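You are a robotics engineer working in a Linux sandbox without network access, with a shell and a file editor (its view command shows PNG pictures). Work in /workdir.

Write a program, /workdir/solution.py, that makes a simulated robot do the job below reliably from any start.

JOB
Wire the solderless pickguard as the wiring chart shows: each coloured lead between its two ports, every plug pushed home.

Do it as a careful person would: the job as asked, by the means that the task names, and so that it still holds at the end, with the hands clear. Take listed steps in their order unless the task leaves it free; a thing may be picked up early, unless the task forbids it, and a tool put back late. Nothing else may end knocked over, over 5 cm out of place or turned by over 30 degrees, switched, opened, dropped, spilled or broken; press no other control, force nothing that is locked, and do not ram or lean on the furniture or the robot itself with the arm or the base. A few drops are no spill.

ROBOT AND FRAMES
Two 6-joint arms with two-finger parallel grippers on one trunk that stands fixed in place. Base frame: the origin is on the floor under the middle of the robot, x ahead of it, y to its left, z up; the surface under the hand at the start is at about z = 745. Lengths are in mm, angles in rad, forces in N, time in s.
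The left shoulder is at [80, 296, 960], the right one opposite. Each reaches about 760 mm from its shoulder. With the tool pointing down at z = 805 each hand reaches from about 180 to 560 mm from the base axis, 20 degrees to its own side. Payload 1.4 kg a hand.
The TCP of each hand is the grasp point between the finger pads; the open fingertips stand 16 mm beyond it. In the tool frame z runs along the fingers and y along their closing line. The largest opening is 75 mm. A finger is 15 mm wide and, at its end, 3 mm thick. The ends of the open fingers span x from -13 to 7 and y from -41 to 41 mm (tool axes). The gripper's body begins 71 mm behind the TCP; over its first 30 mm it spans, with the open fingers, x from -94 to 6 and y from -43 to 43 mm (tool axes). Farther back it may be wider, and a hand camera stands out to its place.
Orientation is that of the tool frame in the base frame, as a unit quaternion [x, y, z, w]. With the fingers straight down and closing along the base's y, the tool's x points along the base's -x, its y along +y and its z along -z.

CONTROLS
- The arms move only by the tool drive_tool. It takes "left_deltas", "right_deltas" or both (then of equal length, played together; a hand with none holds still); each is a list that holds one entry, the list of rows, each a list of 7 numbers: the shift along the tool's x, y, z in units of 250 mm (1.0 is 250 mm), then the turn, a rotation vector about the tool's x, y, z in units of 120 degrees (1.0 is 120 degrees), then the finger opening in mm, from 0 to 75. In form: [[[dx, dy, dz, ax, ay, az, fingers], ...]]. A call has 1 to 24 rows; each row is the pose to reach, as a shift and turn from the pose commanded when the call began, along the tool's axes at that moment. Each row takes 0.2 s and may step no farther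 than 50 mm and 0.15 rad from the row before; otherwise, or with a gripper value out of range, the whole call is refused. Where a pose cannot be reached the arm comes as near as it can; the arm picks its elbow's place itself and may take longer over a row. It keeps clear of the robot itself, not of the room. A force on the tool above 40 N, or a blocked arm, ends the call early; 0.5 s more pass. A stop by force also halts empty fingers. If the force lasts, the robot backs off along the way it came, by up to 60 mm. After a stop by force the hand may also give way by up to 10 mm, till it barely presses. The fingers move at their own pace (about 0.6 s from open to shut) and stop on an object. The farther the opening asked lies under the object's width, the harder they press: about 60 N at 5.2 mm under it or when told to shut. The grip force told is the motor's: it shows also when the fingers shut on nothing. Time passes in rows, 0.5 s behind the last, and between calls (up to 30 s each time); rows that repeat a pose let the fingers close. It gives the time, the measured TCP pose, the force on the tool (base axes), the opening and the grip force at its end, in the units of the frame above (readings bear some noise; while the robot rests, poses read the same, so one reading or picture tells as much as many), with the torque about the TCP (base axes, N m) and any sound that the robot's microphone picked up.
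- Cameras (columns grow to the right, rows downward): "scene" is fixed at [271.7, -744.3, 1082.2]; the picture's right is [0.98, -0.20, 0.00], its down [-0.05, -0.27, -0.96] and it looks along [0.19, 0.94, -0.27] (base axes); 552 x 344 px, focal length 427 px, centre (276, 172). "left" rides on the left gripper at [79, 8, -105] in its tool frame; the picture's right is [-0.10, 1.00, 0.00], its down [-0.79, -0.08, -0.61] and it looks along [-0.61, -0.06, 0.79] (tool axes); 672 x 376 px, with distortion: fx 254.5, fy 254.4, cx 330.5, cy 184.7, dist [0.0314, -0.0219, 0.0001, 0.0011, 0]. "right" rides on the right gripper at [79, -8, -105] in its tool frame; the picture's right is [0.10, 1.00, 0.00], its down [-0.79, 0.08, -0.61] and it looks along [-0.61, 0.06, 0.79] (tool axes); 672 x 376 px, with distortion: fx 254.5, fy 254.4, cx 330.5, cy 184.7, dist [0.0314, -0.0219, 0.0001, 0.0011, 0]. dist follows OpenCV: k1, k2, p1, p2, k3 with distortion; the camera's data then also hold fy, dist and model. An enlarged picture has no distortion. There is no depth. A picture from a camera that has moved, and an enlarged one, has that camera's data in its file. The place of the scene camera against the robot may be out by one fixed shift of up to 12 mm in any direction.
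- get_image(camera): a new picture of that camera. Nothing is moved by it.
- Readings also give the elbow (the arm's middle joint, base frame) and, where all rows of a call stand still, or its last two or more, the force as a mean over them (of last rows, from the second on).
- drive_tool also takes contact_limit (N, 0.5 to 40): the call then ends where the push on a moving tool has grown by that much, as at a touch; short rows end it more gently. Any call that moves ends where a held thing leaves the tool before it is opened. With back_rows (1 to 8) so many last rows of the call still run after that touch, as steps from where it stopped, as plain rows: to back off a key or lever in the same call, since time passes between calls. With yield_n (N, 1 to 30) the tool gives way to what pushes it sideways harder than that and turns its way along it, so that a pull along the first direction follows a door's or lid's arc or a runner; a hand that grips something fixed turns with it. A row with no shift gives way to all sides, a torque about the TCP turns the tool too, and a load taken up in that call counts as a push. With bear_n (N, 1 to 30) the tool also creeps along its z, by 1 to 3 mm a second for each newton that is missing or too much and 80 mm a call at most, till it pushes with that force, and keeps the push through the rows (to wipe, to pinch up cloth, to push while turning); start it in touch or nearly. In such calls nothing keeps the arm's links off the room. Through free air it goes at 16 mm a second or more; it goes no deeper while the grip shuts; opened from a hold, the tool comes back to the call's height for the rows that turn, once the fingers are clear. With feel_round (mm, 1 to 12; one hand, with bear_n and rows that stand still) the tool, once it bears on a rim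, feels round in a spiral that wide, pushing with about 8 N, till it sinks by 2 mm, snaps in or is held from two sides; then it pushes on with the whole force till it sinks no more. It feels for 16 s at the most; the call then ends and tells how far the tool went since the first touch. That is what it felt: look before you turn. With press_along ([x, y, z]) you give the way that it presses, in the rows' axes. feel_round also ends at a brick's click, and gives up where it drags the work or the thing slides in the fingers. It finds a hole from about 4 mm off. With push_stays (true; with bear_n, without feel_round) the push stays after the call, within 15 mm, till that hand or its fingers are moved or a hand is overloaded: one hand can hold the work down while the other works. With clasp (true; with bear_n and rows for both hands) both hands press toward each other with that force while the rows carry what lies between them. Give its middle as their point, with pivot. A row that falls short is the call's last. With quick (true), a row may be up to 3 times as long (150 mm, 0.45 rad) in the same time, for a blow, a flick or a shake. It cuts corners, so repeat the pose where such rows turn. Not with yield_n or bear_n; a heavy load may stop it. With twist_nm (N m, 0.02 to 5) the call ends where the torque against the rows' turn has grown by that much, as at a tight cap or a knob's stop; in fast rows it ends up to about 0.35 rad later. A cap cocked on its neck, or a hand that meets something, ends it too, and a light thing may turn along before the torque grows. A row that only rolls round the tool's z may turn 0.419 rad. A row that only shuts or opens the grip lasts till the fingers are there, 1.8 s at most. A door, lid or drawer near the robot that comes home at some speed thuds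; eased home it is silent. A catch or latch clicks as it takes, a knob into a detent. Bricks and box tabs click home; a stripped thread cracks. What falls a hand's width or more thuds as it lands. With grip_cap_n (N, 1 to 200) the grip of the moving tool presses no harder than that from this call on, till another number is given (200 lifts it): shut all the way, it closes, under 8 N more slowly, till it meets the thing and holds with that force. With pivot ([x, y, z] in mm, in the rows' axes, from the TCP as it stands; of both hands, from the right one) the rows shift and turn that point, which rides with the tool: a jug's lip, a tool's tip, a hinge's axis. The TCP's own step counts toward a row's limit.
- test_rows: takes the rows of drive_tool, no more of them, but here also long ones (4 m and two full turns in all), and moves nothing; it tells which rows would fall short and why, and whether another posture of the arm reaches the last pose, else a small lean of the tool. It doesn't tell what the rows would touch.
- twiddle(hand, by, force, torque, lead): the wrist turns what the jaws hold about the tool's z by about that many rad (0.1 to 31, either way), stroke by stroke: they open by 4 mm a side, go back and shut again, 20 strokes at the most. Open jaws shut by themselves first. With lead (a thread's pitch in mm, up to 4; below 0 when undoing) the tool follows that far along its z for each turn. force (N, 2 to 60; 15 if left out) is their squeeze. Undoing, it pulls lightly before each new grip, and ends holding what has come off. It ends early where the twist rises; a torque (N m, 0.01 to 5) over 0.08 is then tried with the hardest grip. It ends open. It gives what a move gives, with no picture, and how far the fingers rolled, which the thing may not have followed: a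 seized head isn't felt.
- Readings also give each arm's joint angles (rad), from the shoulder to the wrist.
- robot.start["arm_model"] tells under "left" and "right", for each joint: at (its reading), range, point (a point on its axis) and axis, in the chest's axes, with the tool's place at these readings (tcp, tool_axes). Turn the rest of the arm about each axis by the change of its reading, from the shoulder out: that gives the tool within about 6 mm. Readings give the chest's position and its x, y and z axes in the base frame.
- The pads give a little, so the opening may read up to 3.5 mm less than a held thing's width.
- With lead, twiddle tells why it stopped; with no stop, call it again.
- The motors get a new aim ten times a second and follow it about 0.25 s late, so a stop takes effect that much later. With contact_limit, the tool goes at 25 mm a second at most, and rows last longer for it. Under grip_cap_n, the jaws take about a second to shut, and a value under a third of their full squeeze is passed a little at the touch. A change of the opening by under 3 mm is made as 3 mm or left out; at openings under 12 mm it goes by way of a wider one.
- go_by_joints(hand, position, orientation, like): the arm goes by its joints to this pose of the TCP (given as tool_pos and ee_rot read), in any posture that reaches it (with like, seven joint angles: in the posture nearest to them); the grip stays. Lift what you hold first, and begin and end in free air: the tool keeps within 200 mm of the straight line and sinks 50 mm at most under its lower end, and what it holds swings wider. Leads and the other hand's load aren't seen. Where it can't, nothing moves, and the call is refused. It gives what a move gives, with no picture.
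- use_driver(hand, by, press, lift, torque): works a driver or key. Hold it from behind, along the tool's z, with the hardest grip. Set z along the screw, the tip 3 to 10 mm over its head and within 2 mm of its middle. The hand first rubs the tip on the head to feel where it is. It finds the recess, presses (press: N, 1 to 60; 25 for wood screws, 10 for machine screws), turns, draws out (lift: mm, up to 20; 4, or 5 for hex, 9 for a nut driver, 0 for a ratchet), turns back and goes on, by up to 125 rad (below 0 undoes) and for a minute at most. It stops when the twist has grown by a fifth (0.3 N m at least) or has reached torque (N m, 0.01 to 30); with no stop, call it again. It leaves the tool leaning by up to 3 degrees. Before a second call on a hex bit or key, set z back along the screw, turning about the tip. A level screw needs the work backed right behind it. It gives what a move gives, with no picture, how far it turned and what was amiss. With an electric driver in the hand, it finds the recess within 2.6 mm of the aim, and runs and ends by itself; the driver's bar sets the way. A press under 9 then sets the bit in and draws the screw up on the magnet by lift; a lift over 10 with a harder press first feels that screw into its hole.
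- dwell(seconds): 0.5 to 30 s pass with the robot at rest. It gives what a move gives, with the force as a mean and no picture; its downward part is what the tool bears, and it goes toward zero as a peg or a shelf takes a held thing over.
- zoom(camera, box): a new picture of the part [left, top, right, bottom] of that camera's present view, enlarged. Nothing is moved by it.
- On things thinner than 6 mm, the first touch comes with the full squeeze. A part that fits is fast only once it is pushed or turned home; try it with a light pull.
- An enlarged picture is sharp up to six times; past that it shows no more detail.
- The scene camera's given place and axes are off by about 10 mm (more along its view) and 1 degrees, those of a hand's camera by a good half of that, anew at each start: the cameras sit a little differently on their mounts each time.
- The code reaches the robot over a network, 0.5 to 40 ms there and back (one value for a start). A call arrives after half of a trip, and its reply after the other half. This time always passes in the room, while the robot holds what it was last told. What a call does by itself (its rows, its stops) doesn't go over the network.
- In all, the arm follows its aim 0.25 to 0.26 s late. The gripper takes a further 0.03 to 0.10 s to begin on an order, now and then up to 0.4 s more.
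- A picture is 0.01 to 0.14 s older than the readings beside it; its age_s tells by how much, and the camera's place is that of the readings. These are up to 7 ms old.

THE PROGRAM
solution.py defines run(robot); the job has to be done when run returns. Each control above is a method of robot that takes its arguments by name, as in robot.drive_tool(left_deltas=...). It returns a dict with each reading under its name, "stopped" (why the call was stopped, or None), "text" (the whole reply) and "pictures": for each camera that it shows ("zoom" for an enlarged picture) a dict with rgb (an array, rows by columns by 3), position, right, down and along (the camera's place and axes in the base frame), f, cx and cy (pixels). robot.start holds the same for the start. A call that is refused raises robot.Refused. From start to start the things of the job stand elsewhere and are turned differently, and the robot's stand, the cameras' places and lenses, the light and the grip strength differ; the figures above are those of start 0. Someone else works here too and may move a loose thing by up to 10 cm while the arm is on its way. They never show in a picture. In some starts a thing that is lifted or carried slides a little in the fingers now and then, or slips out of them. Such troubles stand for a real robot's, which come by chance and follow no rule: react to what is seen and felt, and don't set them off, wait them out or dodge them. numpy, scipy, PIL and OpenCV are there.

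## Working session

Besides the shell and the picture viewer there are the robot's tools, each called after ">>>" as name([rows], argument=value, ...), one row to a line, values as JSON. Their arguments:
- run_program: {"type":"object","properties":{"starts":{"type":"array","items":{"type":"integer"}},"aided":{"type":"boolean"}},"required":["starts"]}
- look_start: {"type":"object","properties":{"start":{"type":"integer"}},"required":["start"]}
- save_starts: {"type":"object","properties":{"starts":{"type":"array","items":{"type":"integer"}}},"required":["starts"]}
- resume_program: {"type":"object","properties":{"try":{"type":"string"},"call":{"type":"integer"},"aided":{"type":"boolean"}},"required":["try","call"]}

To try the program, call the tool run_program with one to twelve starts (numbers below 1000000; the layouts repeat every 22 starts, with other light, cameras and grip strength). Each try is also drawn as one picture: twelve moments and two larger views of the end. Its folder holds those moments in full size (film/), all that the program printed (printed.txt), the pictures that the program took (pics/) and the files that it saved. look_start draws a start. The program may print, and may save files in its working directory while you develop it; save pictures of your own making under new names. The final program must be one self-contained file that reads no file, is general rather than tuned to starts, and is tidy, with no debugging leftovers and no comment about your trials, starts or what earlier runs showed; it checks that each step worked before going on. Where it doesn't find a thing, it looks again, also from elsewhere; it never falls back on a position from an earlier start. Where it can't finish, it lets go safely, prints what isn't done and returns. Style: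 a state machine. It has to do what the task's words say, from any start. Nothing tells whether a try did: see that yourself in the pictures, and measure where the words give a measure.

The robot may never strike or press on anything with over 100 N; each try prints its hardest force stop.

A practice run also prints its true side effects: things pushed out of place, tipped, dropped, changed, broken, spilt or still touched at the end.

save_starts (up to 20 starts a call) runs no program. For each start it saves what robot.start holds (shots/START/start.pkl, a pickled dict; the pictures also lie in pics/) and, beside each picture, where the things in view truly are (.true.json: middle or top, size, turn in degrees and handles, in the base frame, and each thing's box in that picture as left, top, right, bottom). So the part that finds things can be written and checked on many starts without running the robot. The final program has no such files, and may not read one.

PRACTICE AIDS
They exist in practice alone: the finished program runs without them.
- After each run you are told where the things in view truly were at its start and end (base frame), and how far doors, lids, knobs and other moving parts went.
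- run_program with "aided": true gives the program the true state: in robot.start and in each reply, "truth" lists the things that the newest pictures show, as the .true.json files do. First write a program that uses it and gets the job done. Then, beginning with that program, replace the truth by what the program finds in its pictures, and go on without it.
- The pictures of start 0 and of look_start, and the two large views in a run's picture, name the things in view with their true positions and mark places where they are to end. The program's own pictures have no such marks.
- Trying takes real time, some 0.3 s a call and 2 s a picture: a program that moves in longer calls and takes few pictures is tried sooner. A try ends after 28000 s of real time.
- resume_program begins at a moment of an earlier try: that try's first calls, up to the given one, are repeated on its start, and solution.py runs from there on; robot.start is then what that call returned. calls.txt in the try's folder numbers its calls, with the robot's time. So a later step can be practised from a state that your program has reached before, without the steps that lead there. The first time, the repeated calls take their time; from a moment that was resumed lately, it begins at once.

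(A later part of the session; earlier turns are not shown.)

View /workdir/tmp/m_scene0.png

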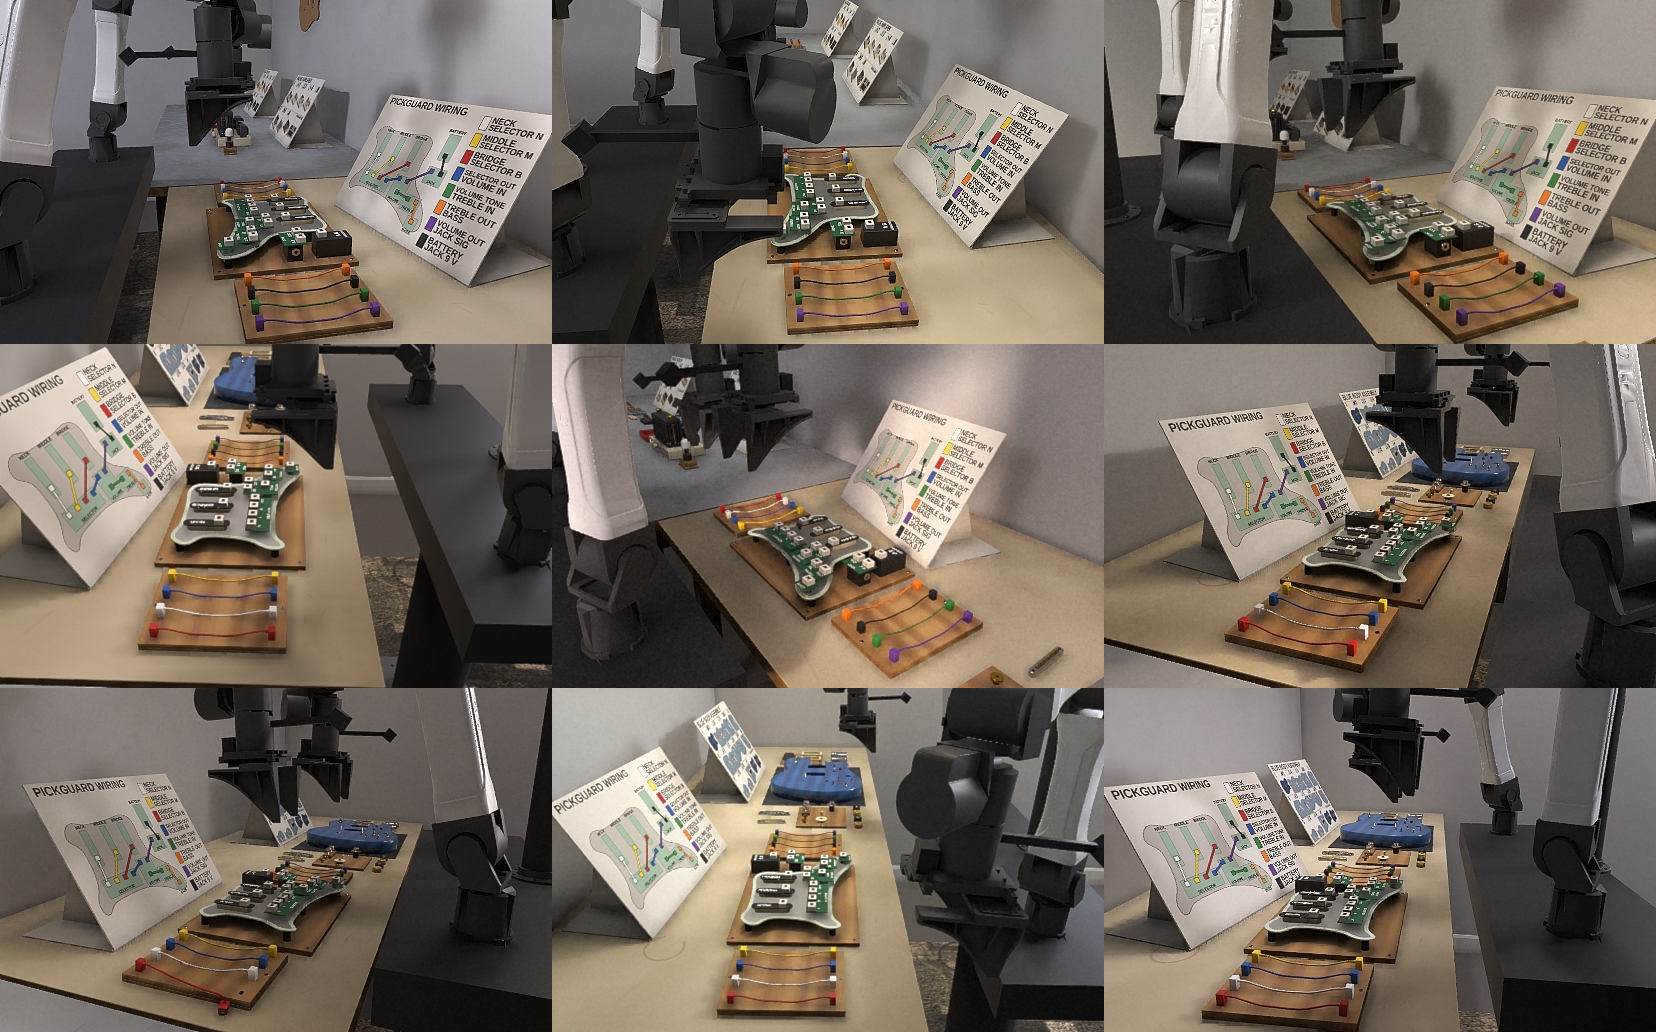

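View /workdir/tmp/m_scene1.png

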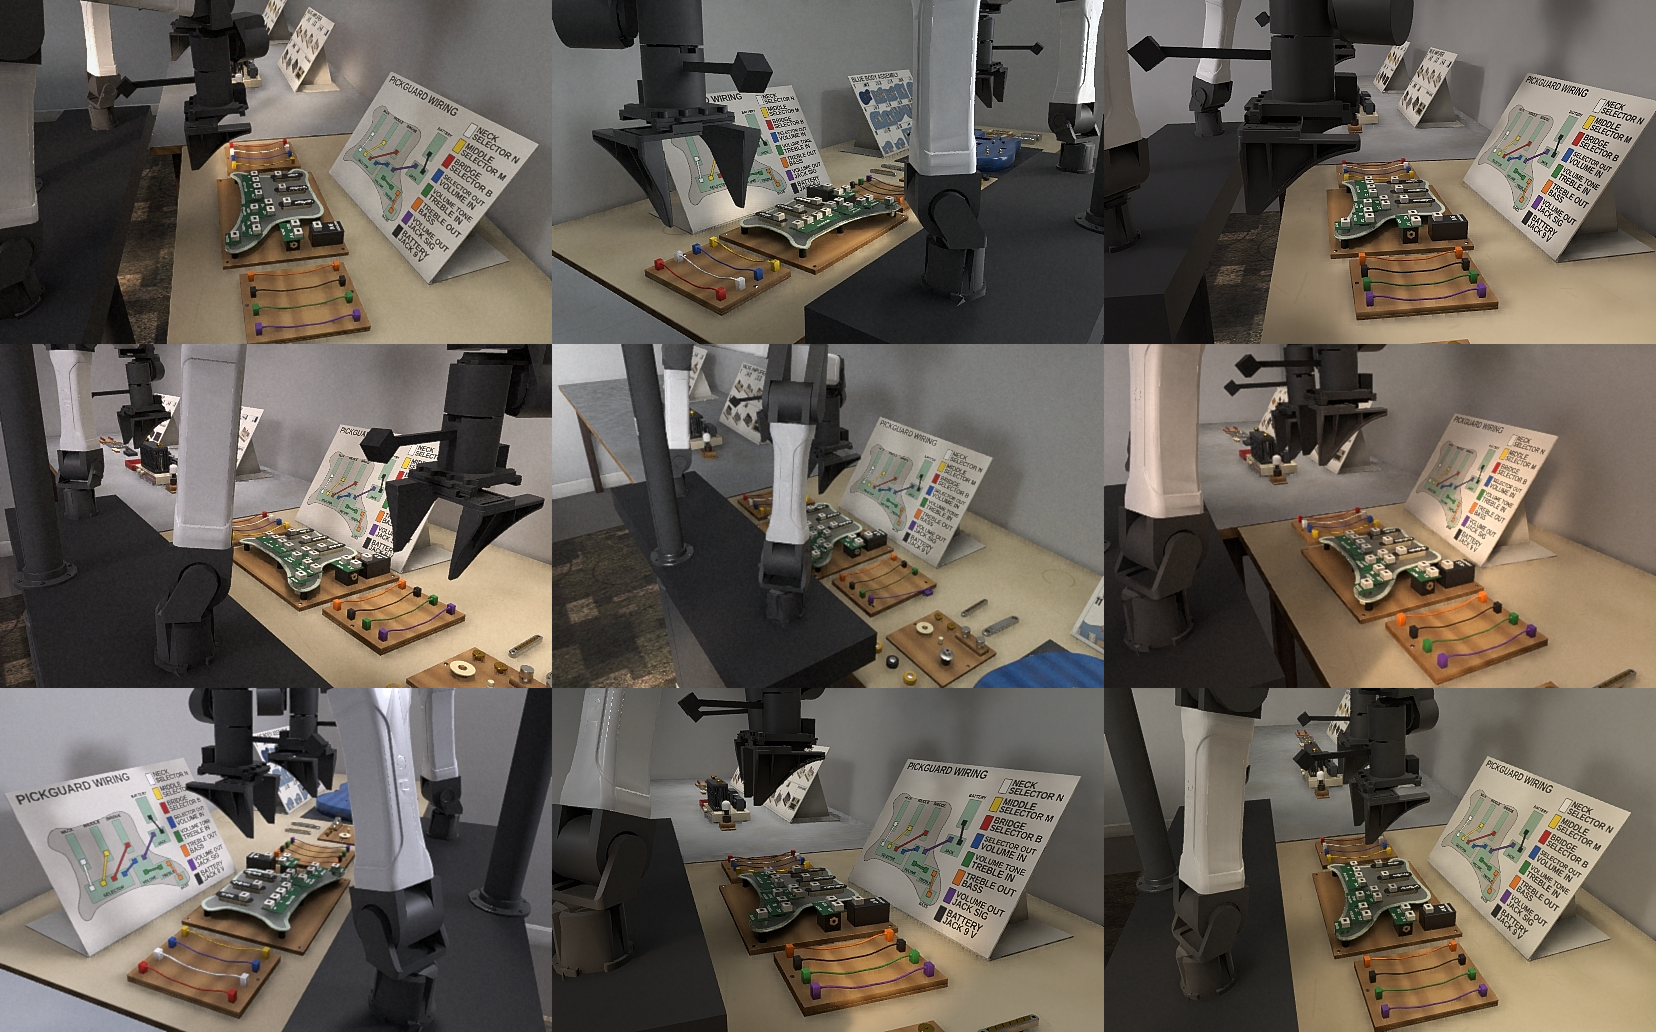

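View /workdir/tmp/m_left0.png

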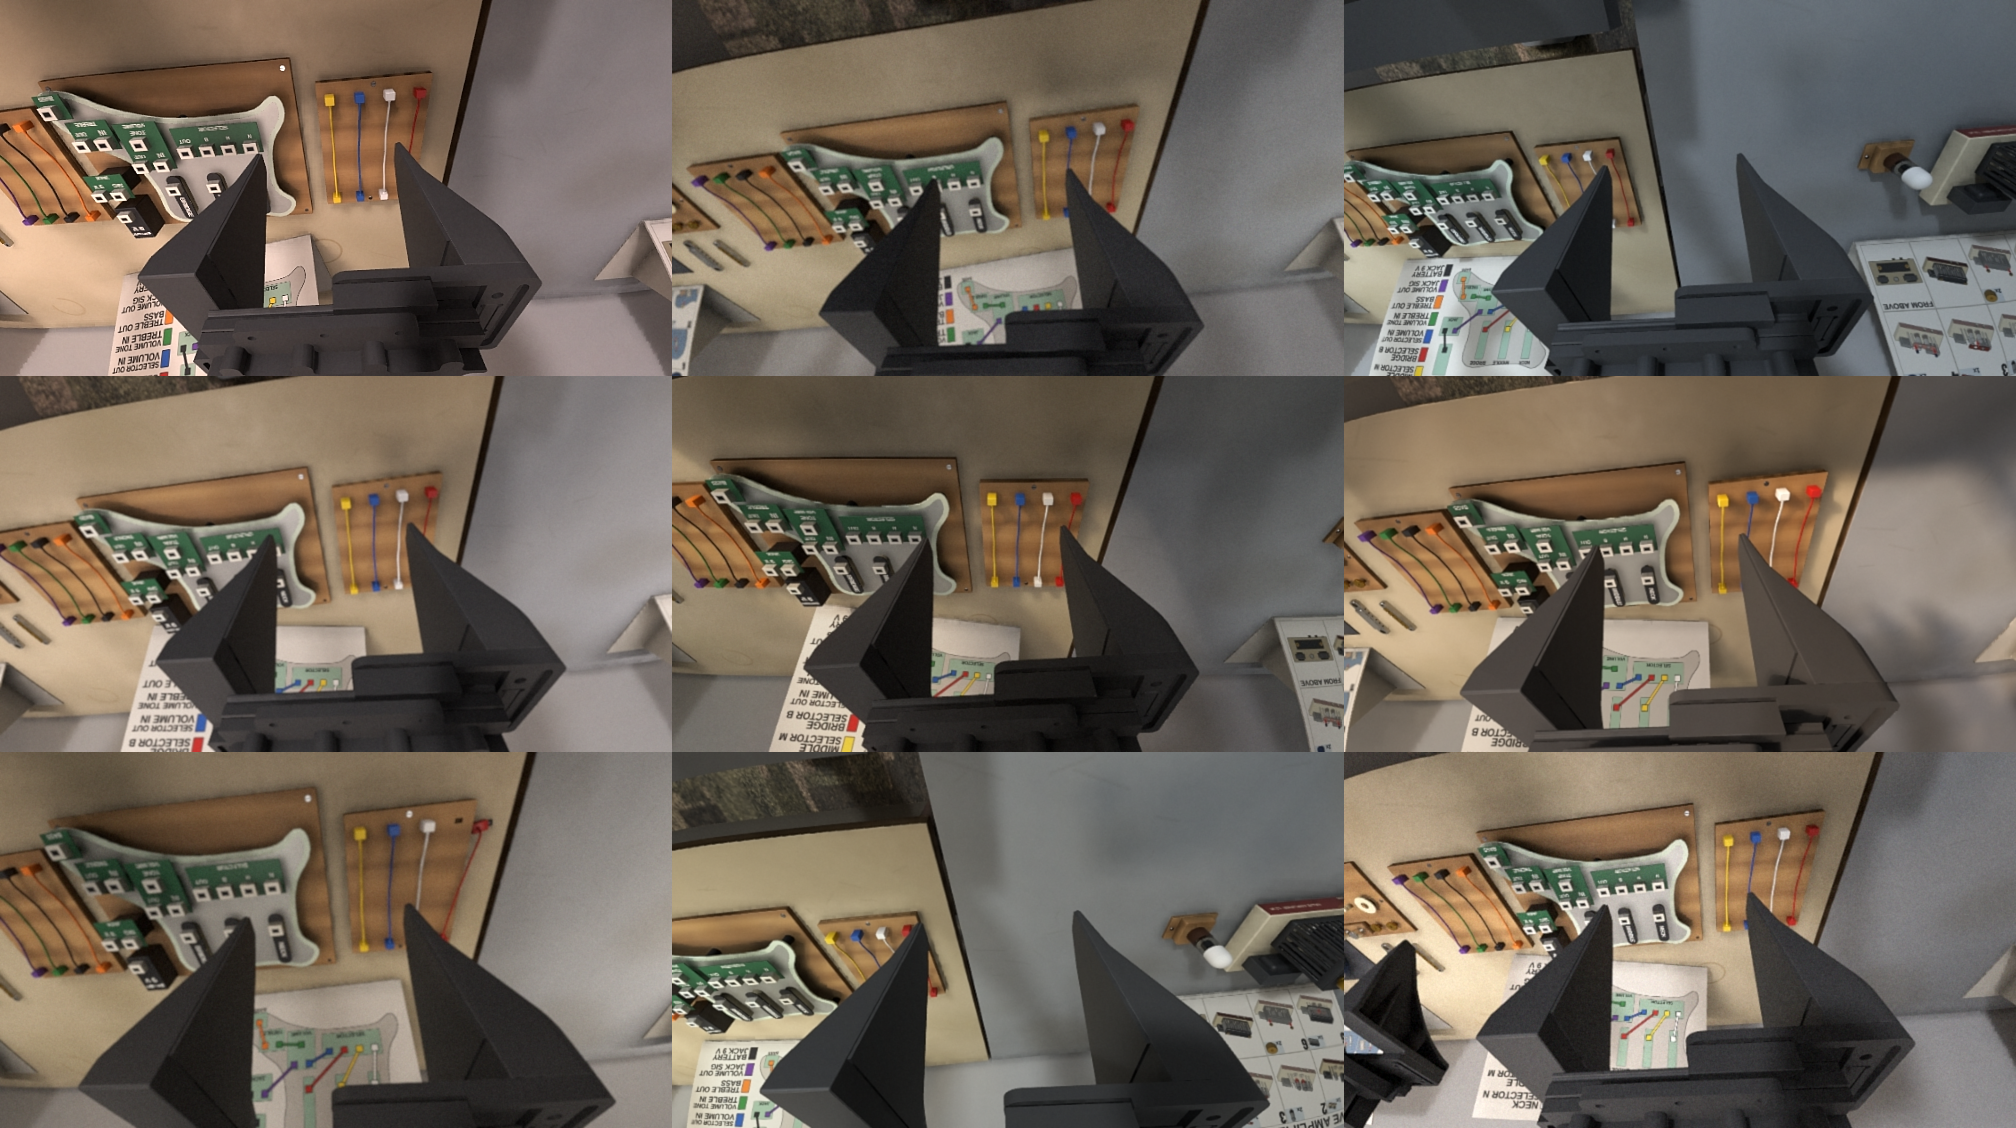

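```bash
cd /workdir; python3 -c "
import json,pickle
for i in range(20):
    th={}
    for cam in ['scene','left','right']:
        for t in json.load(open(f'shots/{i}/pics/000_{cam}.true.json'))['things']:
            th[(t['name'],tuple(t['centre']))]=t
    d=pickle.load(open(f'shots/{i}/start.pkl','rb'))
    print(i,d['left_tool_pos'],d['right_tool_pos'],d['chest position'],d['chest axes'][0])
    print('   ',' | '.join(f\"{t['name'][:3]} {[int(c) for c in t['centre']]} {t.get('yaw')} {t.get('tilt') or ''}\" for k,t in sorted(th.items()) if 'lead' not in t['name']))
"
```

```text
0 [310.4, 243.9, 978.0] [268.7, -48.4, 978.4] [-0.0, -0.1, 960.2] [1.0, -0.0004, 0.0]
    blu [340, 288, 758] 0.0  | blu [500, 288, 758] 180.0  | gre [340, -236, 758] 0.0  | gre [500, -236, 758] 180.0  | red [340, 364, 758] 0.0  | red [500, 364, 758] 180.0  | whi [340, 326, 758] 0.0  | whi [500, 326, 758] 180.0  | yel [340, 250, 758] 0.0  | yel [500, 250, 758] 180.0 
1 [300.8, 145.2, 978.3] [268.6, -447.9, 976.7] [-0.2, 0.0, 960.0] [1.0, -0.0004, 0.0]
    blu [390, 238, 758] 0.0  | blu [550, 238, 758] 180.0  | gre [390, -286, 758] 0.0  | gre [550, -286, 758] 180.0  | red [390, 314, 758] 0.0  | red [550, 314, 758] 180.0  | whi [390, 276, 758] 0.0  | whi [550, 276, 758] 180.0  | yel [390, 200, 758] 0.0  | yel [550, 200, 758] 180.0 
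2 [228.3, 494.3, 1027.6] [265.3, -69.6, 978.5] [-0.1, -0.0, 960.1] [1.0, -0.0004, 0.0]
    blu [340, 288, 758] 0.0  | blu [500, 288, 758] 180.0  | gre [340, -236, 758] 0.0  | gre [500, -236, 758] 180.0  | red [340, 364, 758] 0.0  | red [500, 364, 758] 180.0  | whi [340, 326, 758] 0.0  | whi [500, 326, 758] 180.0  | yel [340, 250, 758] 0.0  | yel [500, 250, 758] 180.0 
3 [320.2, 233.3, 978.1] [282.8, -426.7, 975.5] [-0.1, -0.0, 959.7] [1.0, 0.0, 0.0]
    blu [390, 288, 758] 0.0  | blu [550, 288, 758] -180.0  | gre [390, -236, 758] 0.0  | gre [550, -236, 758] -180.0  | red [390, 364, 758] 0.0  | red [550, 364, 758] -180.0  | whi [390, 326, 758] 0.0  | whi [550, 326, 758] -180.0  | yel [390, 250, 758] 0.0  | yel [550, 250, 758] -180.0 
4 [315.3, 113.0, 978.3] [279.2, -183.1, 1016.9] [-0.1, -0.2, 960.0] [1.0, -0.0004, 0.0]
    blu [390, 138, 758] 0.0  | blu [550, 138, 758] 180.0  | gre [390, -386, 758] 0.0  | gre [550, -386, 758] 180.0  | red [390, 214, 758] 0.0  | red [550, 214, 758] 180.0  | whi [390, 176, 758] 0.0  | whi [550, 176, 758] 180.0  | yel [390, 100, 758] 0.0  | yel [550, 100, 758] 180.0 
5 [271.1, 41.8, 978.1] [233.6, -496.7, 977.5] [0.0, 0.1, 959.9] [1.0, -0.0004, 0.0]
    blu [340, 138, 758] 0.0  | blu [500, 138, 758] 180.0  | gre [340, -386, 758] 0.0  | gre [500, -386, 758] 180.0  | red [340, 214, 758] 0.0  | red [500, 214, 758] 180.0  | whi [340, 176, 758] 0.0  | whi [500, 176, 758] 180.0  | yel [340, 100, 758] 0.0  | yel [500, 100, 758] 180.0 
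6 [336.0, 209.7, 978.2] [320.6, -96.5, 978.4] [-0.1, 0.1, 959.9] [1.0, -0.0004, 0.0]
    blu [340, 288, 758] 0.0  | blu [500, 288, 758] 180.0  | gre [340, -236, 758] 0.0  | gre [500, -236, 758] 180.0  | red [350, 395, 745] -165.0 90 | red [500, 364, 759] 180.0 4 | whi [340, 326, 758] 0.0  | whi [500, 326, 758] 180.0  | yel [340, 250, 758] 0.0  | yel [500, 250, 758] 180.0 
7 [231.6, 490.8, 980.5] [282.4, -426.4, 975.2] [0.1, -0.1, 960.0] [1.0, -0.0004, 0.0]
    blu [390, 288, 758] 0.0  | blu [550, 288, 758] 180.0  | gre [390, -236, 758] 0.0  | gre [550, -236, 758] 180.0  | red [390, 364, 758] 0.0  | red [550, 364, 758] 180.0  | whi [390, 326, 758] 0.0  | whi [550, 326, 758] 180.0  | yel [390, 250, 758] 0.0  | yel [550, 250, 758] 180.0 
8 [273.2, 192.7, 1026.8] [318.0, -104.8, 978.2] [0.1, 0.1, 960.1] [1.0, -0.0004, 0.0]
    blu [340, 288, 758] 0.0  | blu [500, 288, 758] 180.0  | gre [340, -236, 758] 0.0  | gre [500, -236, 758] 180.0  | red [340, 364, 758] 0.0  | red [500, 364, 758] 180.0  | whi [340, 326, 758] 0.0  | whi [500, 326, 758] 180.0  | yel [340, 250, 758] 0.0  | yel [500, 250, 758] 180.0 
9 [250.4, 473.5, 1002.7] [311.4, -120.5, 978.6] [0.0, -0.1, 960.0] [1.0, -0.0004, 0.0]
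    blu [390, 238, 758] 0.0  | blu [550, 238, 758] 180.0  | gre [390, -286, 758] 0.0  | gre [550, -286, 758] 180.0  | red [390, 314, 758] 0.0  | red [550, 314, 758] 180.0  | whi [390, 276, 758] 0.0  | whi [550, 276, 758] 180.0  | yel [390, 200, 758] 0.0  | yel [550, 200, 758] 180.0 
10 [231.6, 491.1, 977.5] [283.3, -426.7, 975.6] [-0.2, 0.1, 960.1] [1.0, -0.0004, 0.0]
    blu [390, 288, 758] 0.0  | blu [550, 288, 758] 180.0  | gre [390, -236, 758] 0.0  | gre [550, -236, 758] 180.0  | red [390, 364, 758] 0.0  | red [550, 364, 758] 180.0  | whi [390, 326, 758] 0.0  | whi [550, 326, 758] 180.0  | yel [390, 250, 758] 0.0  | yel [550, 250, 758] 180.0 
11 [310.6, 123.4, 1004.9] [268.8, -448.1, 977.1] [0.1, 0.1, 960.0] [1.0, -0.0004, 0.0]
    blu [390, 238, 758] 0.0  | blu [550, 238, 758] 180.0  | gre [390, -286, 758] 0.0  | gre [550, -286, 758] 180.0  | red [390, 314, 758] 0.0  | red [550, 314, 758] 180.0  | whi [390, 276, 758] 0.0  | whi [550, 276, 758] 180.0  | yel [390, 200, 758] 0.0  | yel [550, 200, 758] 180.0 
12 [232.9, 494.3, 978.4] [284.4, -427.4, 977.2] [-0.2, -0.1, 959.9] [1.0, -0.0004, 0.0]
    blu [390, 288, 758] 0.0  | blu [550, 288, 758] 180.0  | gre [390, -236, 758] 0.0  | gre [550, -236, 758] 180.0  | red [390, 364, 758] 0.0  | red [550, 364, 758] 180.0  | whi [390, 326, 758] 0.0  | whi [550, 326, 758] 180.0  | yel [390, 250, 758] 0.0  | yel [550, 250, 758] 180.0 
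13 [319.1, 234.0, 978.3] [266.2, -64.5, 978.2] [0.3, 0.1, 960.1] [1.0, -0.0004, 0.0]
    blu [290, 288, 758] 0.0  | blu [450, 288, 758] 180.0  | gre [290, -236, 758] 0.0  | gre [450, -236, 758] 180.0  | red [290, 364, 758] 0.0  | red [450, 364, 758] 180.0  | whi [290, 326, 758] 0.0  | whi [450, 326, 758] 180.0  | yel [290, 250, 758] 0.0  | yel [450, 250, 758] 180.0 
14 [318.7, 99.1, 978.3] [297.6, -151.0, 1017.6] [0.1, 0.1, 960.0] [1.0, -0.0004, 0.0]
    blu [390, 188, 758] 0.0  | blu [550, 188, 758] 180.0  | gre [390, -336, 758] 0.0  | gre [550, -336, 758] 180.0  | red [390, 264, 758] 0.0  | red [550, 264, 758] 180.0  | whi [390, 226, 758] 0.0  | whi [550, 226, 758] 180.0  | yel [390, 150, 758] 0.0  | yel [550, 150, 758] 180.0 
15 [314.4, 113.2, 978.4] [300.7, -144.9, 978.5] [0.1, 0.1, 960.1] [1.0, -0.0004, 0.0]
    blu [290, 188, 758] 0.0  | blu [450, 188, 758] 180.0  | gre [290, -336, 758] 0.0  | gre [450, -336, 758] 180.0  | red [290, 264, 758] 0.0  | red [450, 264, 758] 180.0  | whi [290, 226, 758] 0.0  | whi [450, 226, 758] 180.0  | yel [290, 150, 758] 0.0  | yel [450, 150, 758] 180.0 
16 [314.1, 236.9, 978.6] [268.7, -48.4, 978.7] [-0.1, -0.1, 960.0] [1.0, -0.0004, 0.0]
    blu [290, 288, 758] 0.0  | blu [450, 288, 758] 180.0  | gre [290, -236, 758] 0.0  | gre [450, -236, 758] 180.0  | red [290, 364, 758] 0.0  | red [450, 364, 758] 180.0  | whi [290, 326, 758] 0.0  | whi [450, 326, 758] 180.0  | yel [290, 250, 758] 0.0  | yel [450, 250, 758] 180.0 
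17 [337.9, 207.2, 978.2] [308.8, -129.5, 978.5] [0.1, 0.0, 959.8] [1.0, -0.0004, 0.0]
    blu [290, 238, 758] 0.0  | blu [450, 238, 758] 180.0  | gre [290, -286, 758] 0.0  | gre [450, -286, 758] 180.0  | red [290, 314, 758] 0.0  | red [450, 314, 758] 180.0  | whi [290, 276, 758] 0.0  | whi [450, 276, 758] 180.0  | yel [290, 200, 758] 0.0  | yel [450, 200, 758] 180.0 
18 [282.0, 177.5, 1013.1] [271.2, -31.1, 978.4] [0.1, 0.1, 959.8] [1.0, -0.0004, 0.0]
    blu [290, 288, 758] 0.0  | blu [450, 288, 758] 180.0  | gre [290, -236, 758] 0.0  | gre [450, -236, 758] 180.0  | red [290, 364, 758] 0.0  | red [450, 364, 758] 180.0  | whi [290, 326, 758] 0.0  | whi [450, 326, 758] 180.0  | yel [290, 250, 758] 0.0  | yel [450, 250, 758] 180.0 
19 [298.0, 260.8, 977.9] [269.8, -48.7, 1005.7] [0.1, 0.1, 959.9] [1.0, 0.0, 0.0]
    blu [340, 338, 758] 0.0  | blu [500, 338, 758] -180.0  | gre [340, -186, 758] 0.0  | gre [500, -186, 758] -180.0  | red [340, 414, 758] 0.0  | red [500, 414, 758] -180.0  | whi [340, 376, 758] 0.0  | whi [500, 376, 758] -180.0  | yel [340, 300, 758] 0.0  | yel [500, 300, 758] -180.0 
```

```bash
cd /workdir; cat > solution.py <<'EOF'
import numpy as np, cv2, os, sys, pickle
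from scipy.spatial.transform import Rotation as Rot

def pose(r,h): return np.array(r[h+'_tool_pos']), Rot.from_quat(r[h+'_ee_rot'])
def run(robot):
    print(os.getcwd(), os.path.exists('/workdir/tmp'), sys.version)
    st={'r':robot.start}
    def go(h,p,R,g=75):
        p0,R0=pose(st['r'],h)
        d=R0.inv().apply(np.array(p)-p0); w=(R0.inv()*R).as_rotvec()
        n=int(max(np.linalg.norm(d)/40,np.linalg.norm(w)/0.12))+1
        rows=[[*(d*k/n/250),*(w*k/n/(2*np.pi/3)),g] for k in range(1,n+1)]
        r=robot.drive_tool(**{h+'_deltas':[rows]}); st['r']=r
        print('go',h,p,r[h+'_tool_pos'],r[h+'_ee_rot'],r['stopped'],list(r['pictures']))
        return r
    D=Rot.from_quat([0,1,0,0])
    r=robot.zoom(camera='scene',box=[330,85,552,290]); print(r['text']); print({k:{a:(b if a!='rgb' else b.shape) for a,b in p.items()} for k,p in r['pictures'].items()})
    robot.zoom(camera='scene',box=[200,170,380,282])
    robot.zoom(camera='scene',box=[230,255,400,344])
    robot.zoom(camera='scene',box=[240,285,290,335])
    robot.zoom(camera='scene',box=[160,0,290,160])
    r=go('right',[300,-300,950],D); print(r['text'])
    T=Rot.from_euler('y',25,degrees=True)*D
    for p in ([380,80,900],[400,-50,900]):
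        go('left',p,T)
        robot.get_image(camera='left')
        r=robot.zoom(camera='left',box=[162,0,498,188]); print({k:{a:(b if a!='rgb' else b.shape) for a,b in p.items()} for k,p in r['pictures'].items()})
        robot.zoom(camera='left',box=[230,60,430,190])
    go('left',[340,288,830],D)
    robot.get_image(camera='left')
    robot.zoom(camera='left',box=[250,50,410,170])
    robot.get_image(camera='scene')
EOF
```

```text
(no output)
```

>>> run_program(starts=[0], aided=true)

```text
start 0: the program ran to its end; ended at 6 s after 18 calls; force stops 0; side effects: none; picture: runs/003_start0/film.png
truly, at the start (base frame, mm): white lead middle [420.0, 326.0, 759.0]; white plug middle [340.0, 326.0, 758.0], turned 0.0 degrees; white plug middle [500.0, 326.0, 758.0], turned 180.0 degrees; yellow lead middle [420.0, 250.0, 759.0]; yellow plug middle [340.0, 250.0, 758.0], turned 0.0 degrees; yellow plug middle [500.0, 250.0, 758.0], turned 180.0 degrees; red lead middle [420.0, 364.0, 759.0]; red plug middle [340.0, 364.0, 758.0], turned 0.0 degrees; red plug middle [500.0, 364.0, 758.0], turned 180.0 degrees; blue lead middle [420.0, 288.0, 759.0]; blue plug middle [340.0, 288.0, 758.0], turned 0.0 degrees; blue plug middle [500.0, 288.0, 758.0], turned 180.0 degrees; green lead middle [420.0, -236.0, 759.0]; green plug middle [340.0, -236.0, 758.0], turned 0.0 degrees; green plug middle [500.0, -236.0, 758.0], turned 180.0 degrees; orange lead middle [420.0, -160.0, 759.0]
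truly, at the end (base frame, mm): white lead middle [420.0, 326.0, 759.0]; white plug middle [340.0, 326.0, 758.0], turned 0.0 degrees; white plug middle [500.0, 326.0, 758.0], turned 180.0 degrees; yellow lead middle [420.0, 250.0, 759.0]; yellow plug middle [340.0, 250.0, 758.0], turned 0.0 degrees; yellow plug middle [500.0, 250.0, 758.0], turned 180.0 degrees; red lead middle [420.0, 364.0, 759.0]; red plug middle [340.0, 364.0, 758.0], turned 0.0 degrees; red plug middle [500.0, 364.0, 758.0], turned 180.0 degrees; blue lead middle [420.0, 288.0, 759.0]; blue plug middle [340.0, 288.0, 758.0], turned 0.0 degrees; blue plug middle [500.0, 288.0, 758.0], turned 180.0 degrees; green lead middle [420.0, -236.0, 759.0]; green plug middle [340.0, -236.0, 758.0], turned 0.0 degrees; green plug middle [500.0, -236.0, 758.0], turned 180.0 degrees; orange lead middle [420.0, -160.0, 759.0]
/workdir/runs/003_start0 True 3.13.15 (main, Aug  5 2026, 12:25:43) [GCC 15.3.0]
1.68 times; it has an f, cx and cy of its own
{'zoom': {'position': array([ 271.7, -744.3, 1082.2]), 'right': array([ 0.9797, -0.2005,  0.    ]), 'down': array([-0.0549, -0.2683, -0.9618]), 'along': array([ 0.1929,  0.9422, -0.2738]), 'f': 716.7, 'cx': 88.9, 'cy': 146.0, 'age_s': 0.115, 'rgb': (344, 552, 3)}}
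go right [300, -300, 950] [297.9, -302.5, 950.6] [0.003, 1.0, -0.004, -0.001] None []
t: 2.1
left_tool_pos: [310.4, 243.9, 978.0]
left_ee_rot: [0.002, 1.0, -0.003, 0.002]
left_wrist_force: [-0.1, 0.7, -0.1]
left_ft_torque: [0.0, -0.01, 0.03]
left_gripper_width: 74.9
left_gripper_force: 0.0
left_joint angles: [0.185, 0.099, 0.0, 1.728, 1.309, 1.564, 0.182]
left_elbow: [105.2, 291.0, 1223.0]
right_tool_pos: [297.9, -302.5, 950.6]
right_ee_rot: [0.003, 1.0, -0.004, -0.001]
right_wrist_force: [0.1, 0.3, 0.9]
right_ft_torque: [-0.02, 0.04, -0.03]
right_gripper_width: 74.9
right_gripper_force: 0.1
right_joint angles: [-0.005, 0.047, 0.0, 1.895, 1.201, 1.578, 0.0]
right_elbow: [91.9, -300.1, 1224.2]
right joints allow a turn about the tool's z of: [2.094, -2.094]
chest position: [-0.0, -0.1, 960.2]
chest axes: [[1.0, 0.0, 0.0], [0.0, 1.0, 0.0], [0.0, 0.0, 1.0]]
go left [380, 80, 900] [364.2, 130.8, 920.7] [0.005, 0.991, -0.006, -0.135] None []
{'zoom': {'position': array([ 316.1,  140.5, 1042.6]), 'right': array([ 0.1042,  0.9939, -0.0373]), 'down': array([ 0.9211, -0.0822,  0.3805]), 'along': array([ 0.3751, -0.0739, -0.924 ]), 'f': 513.8, 'cx': 337.6, 'cy': 370.3, 'age_s': 0.053, 'rgb': (378, 672, 3)}}
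go left [400, -50, 900] [365.0, 126.4, 919.8] [0.003, 0.991, -0.008, -0.135] None []
{'zoom': {'position': array([ 316.7,  136.3, 1041.8]), 'right': array([ 0.0999,  0.9941, -0.041 ]), 'down': array([ 0.9212, -0.0769,  0.3815]), 'along': array([ 0.3761, -0.0758, -0.9235]), 'f': 513.8, 'cx': 337.6, 'cy': 370.3, 'age_s': 0.031, 'rgb': (378, 672, 3)}}
go left [340, 288, 830] [328.5, 286.8, 834.7] [-0.003, 1.0, 0.003, -0.018] None []
```

```bash
cd /workdir; ls -R runs/003_start0; cat runs/003_start0/calls.txt | cut -c1-300
```

```text
runs/003_start0:
calls.txt
film
film.png
pics
printed.txt
solution.py

runs/003_start0/film:
00_0s.png
01_0s.png
02_6s.png
03_6s.png
04_6s.png
05_6s.png
06_6s.png
07_6s.png
08_6s.png
09_6s.png
10_6s.png
11_6s.png

runs/003_start0/pics:
000_left.json
000_left.png
000_right.json
000_right.png
000_scene.json
000_scene.png
001_zoom.json
001_zoom.png
002_zoom.json
002_zoom.png
003_zoom.json
003_zoom.png
004_zoom.json
004_zoom.png
005_zoom.json
005_zoom.png
008_left.json
008_left.png
009_zoom.json
009_zoom.png
010_zoom.json
010_zoom.png
012_left.json
012_left.png
013_zoom.json
013_zoom.png
014_zoom.json
014_zoom.png
017_left.json
017_left.png
018_zoom.json
018_zoom.png
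019_scene.json
019_scene.png
1 0.0 s zoom
2 0.1 s zoom
3 0.1 s zoom
4 0.1 s zoom
5 0.2 s zoom
6 2.1 s drive_tool
7 3.4 s drive_tool
8 3.4 s get_image
9 3.5 s zoom
10 3.5 s zoom
11 4.2 s drive_tool
12 4.2 s get_image
13 4.3 s zoom
14 4.3 s zoom
15 5.8 s drive_tool
16 5.9 s get_image
17 5.9 s zoom
18 5.9 s get_image
```

View /workdir/runs/003_start0/film.png

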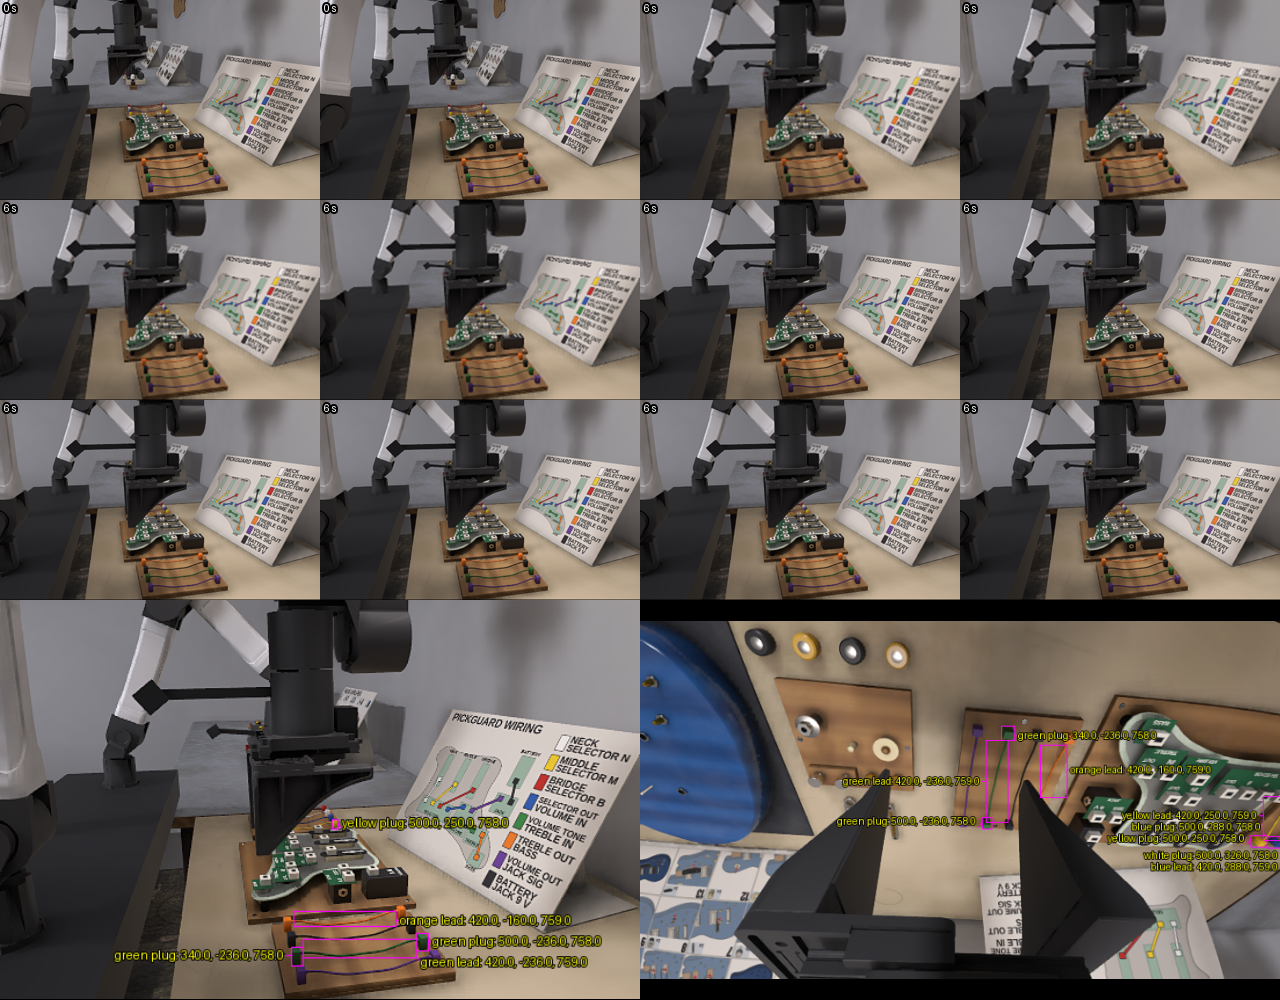

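```bash
cd /workdir; cat > tmp/mont.py <<'EOF'
import cv2,sys,numpy as np,os
# usage: mont.py out cols scale files...
out,cols,sc=sys.argv[1],int(sys.argv[2]),float(sys.argv[3])
ims=[]
for f in sys.argv[4:]:
    im=cv2.imread(f)
    im=cv2.resize(im,None,fx=sc,fy=sc,interpolation=cv2.INTER_CUBIC if sc>1 else cv2.INTER_AREA)
    cv2.putText(im,os.path.basename(f)[:-4],(4,14),0,0.45,(0,255,255),1)
    ims.append(im)
H=max(i.shape[0] for i in ims);W=max(i.shape[1] for i in ims)
rows=(len(ims)+cols-1)//cols
M=np.zeros((rows*H,cols*W,3),np.uint8)
for k,im in enumerate(ims):
    M[k//cols*H:k//cols*H+im.shape[0],k%cols*W:k%cols*W+im.shape[1]]=im
cv2.imwrite(out,M)
EOF
P=runs/003_start0/pics; python3 tmp/mont.py tmp/a.png 2 1.5 $P/001_zoom.png $P/002_zoom.png $P/004_zoom.png $P/005_zoom.png;  python3 tmp/mont.py tmp/b.png 2 1.5 $P/008_left.png $P/009_zoom.png $P/010_zoom.png $P/017_left.png $P/018_zoom.png $P/019_scene.png
```

```text
(no output)
```

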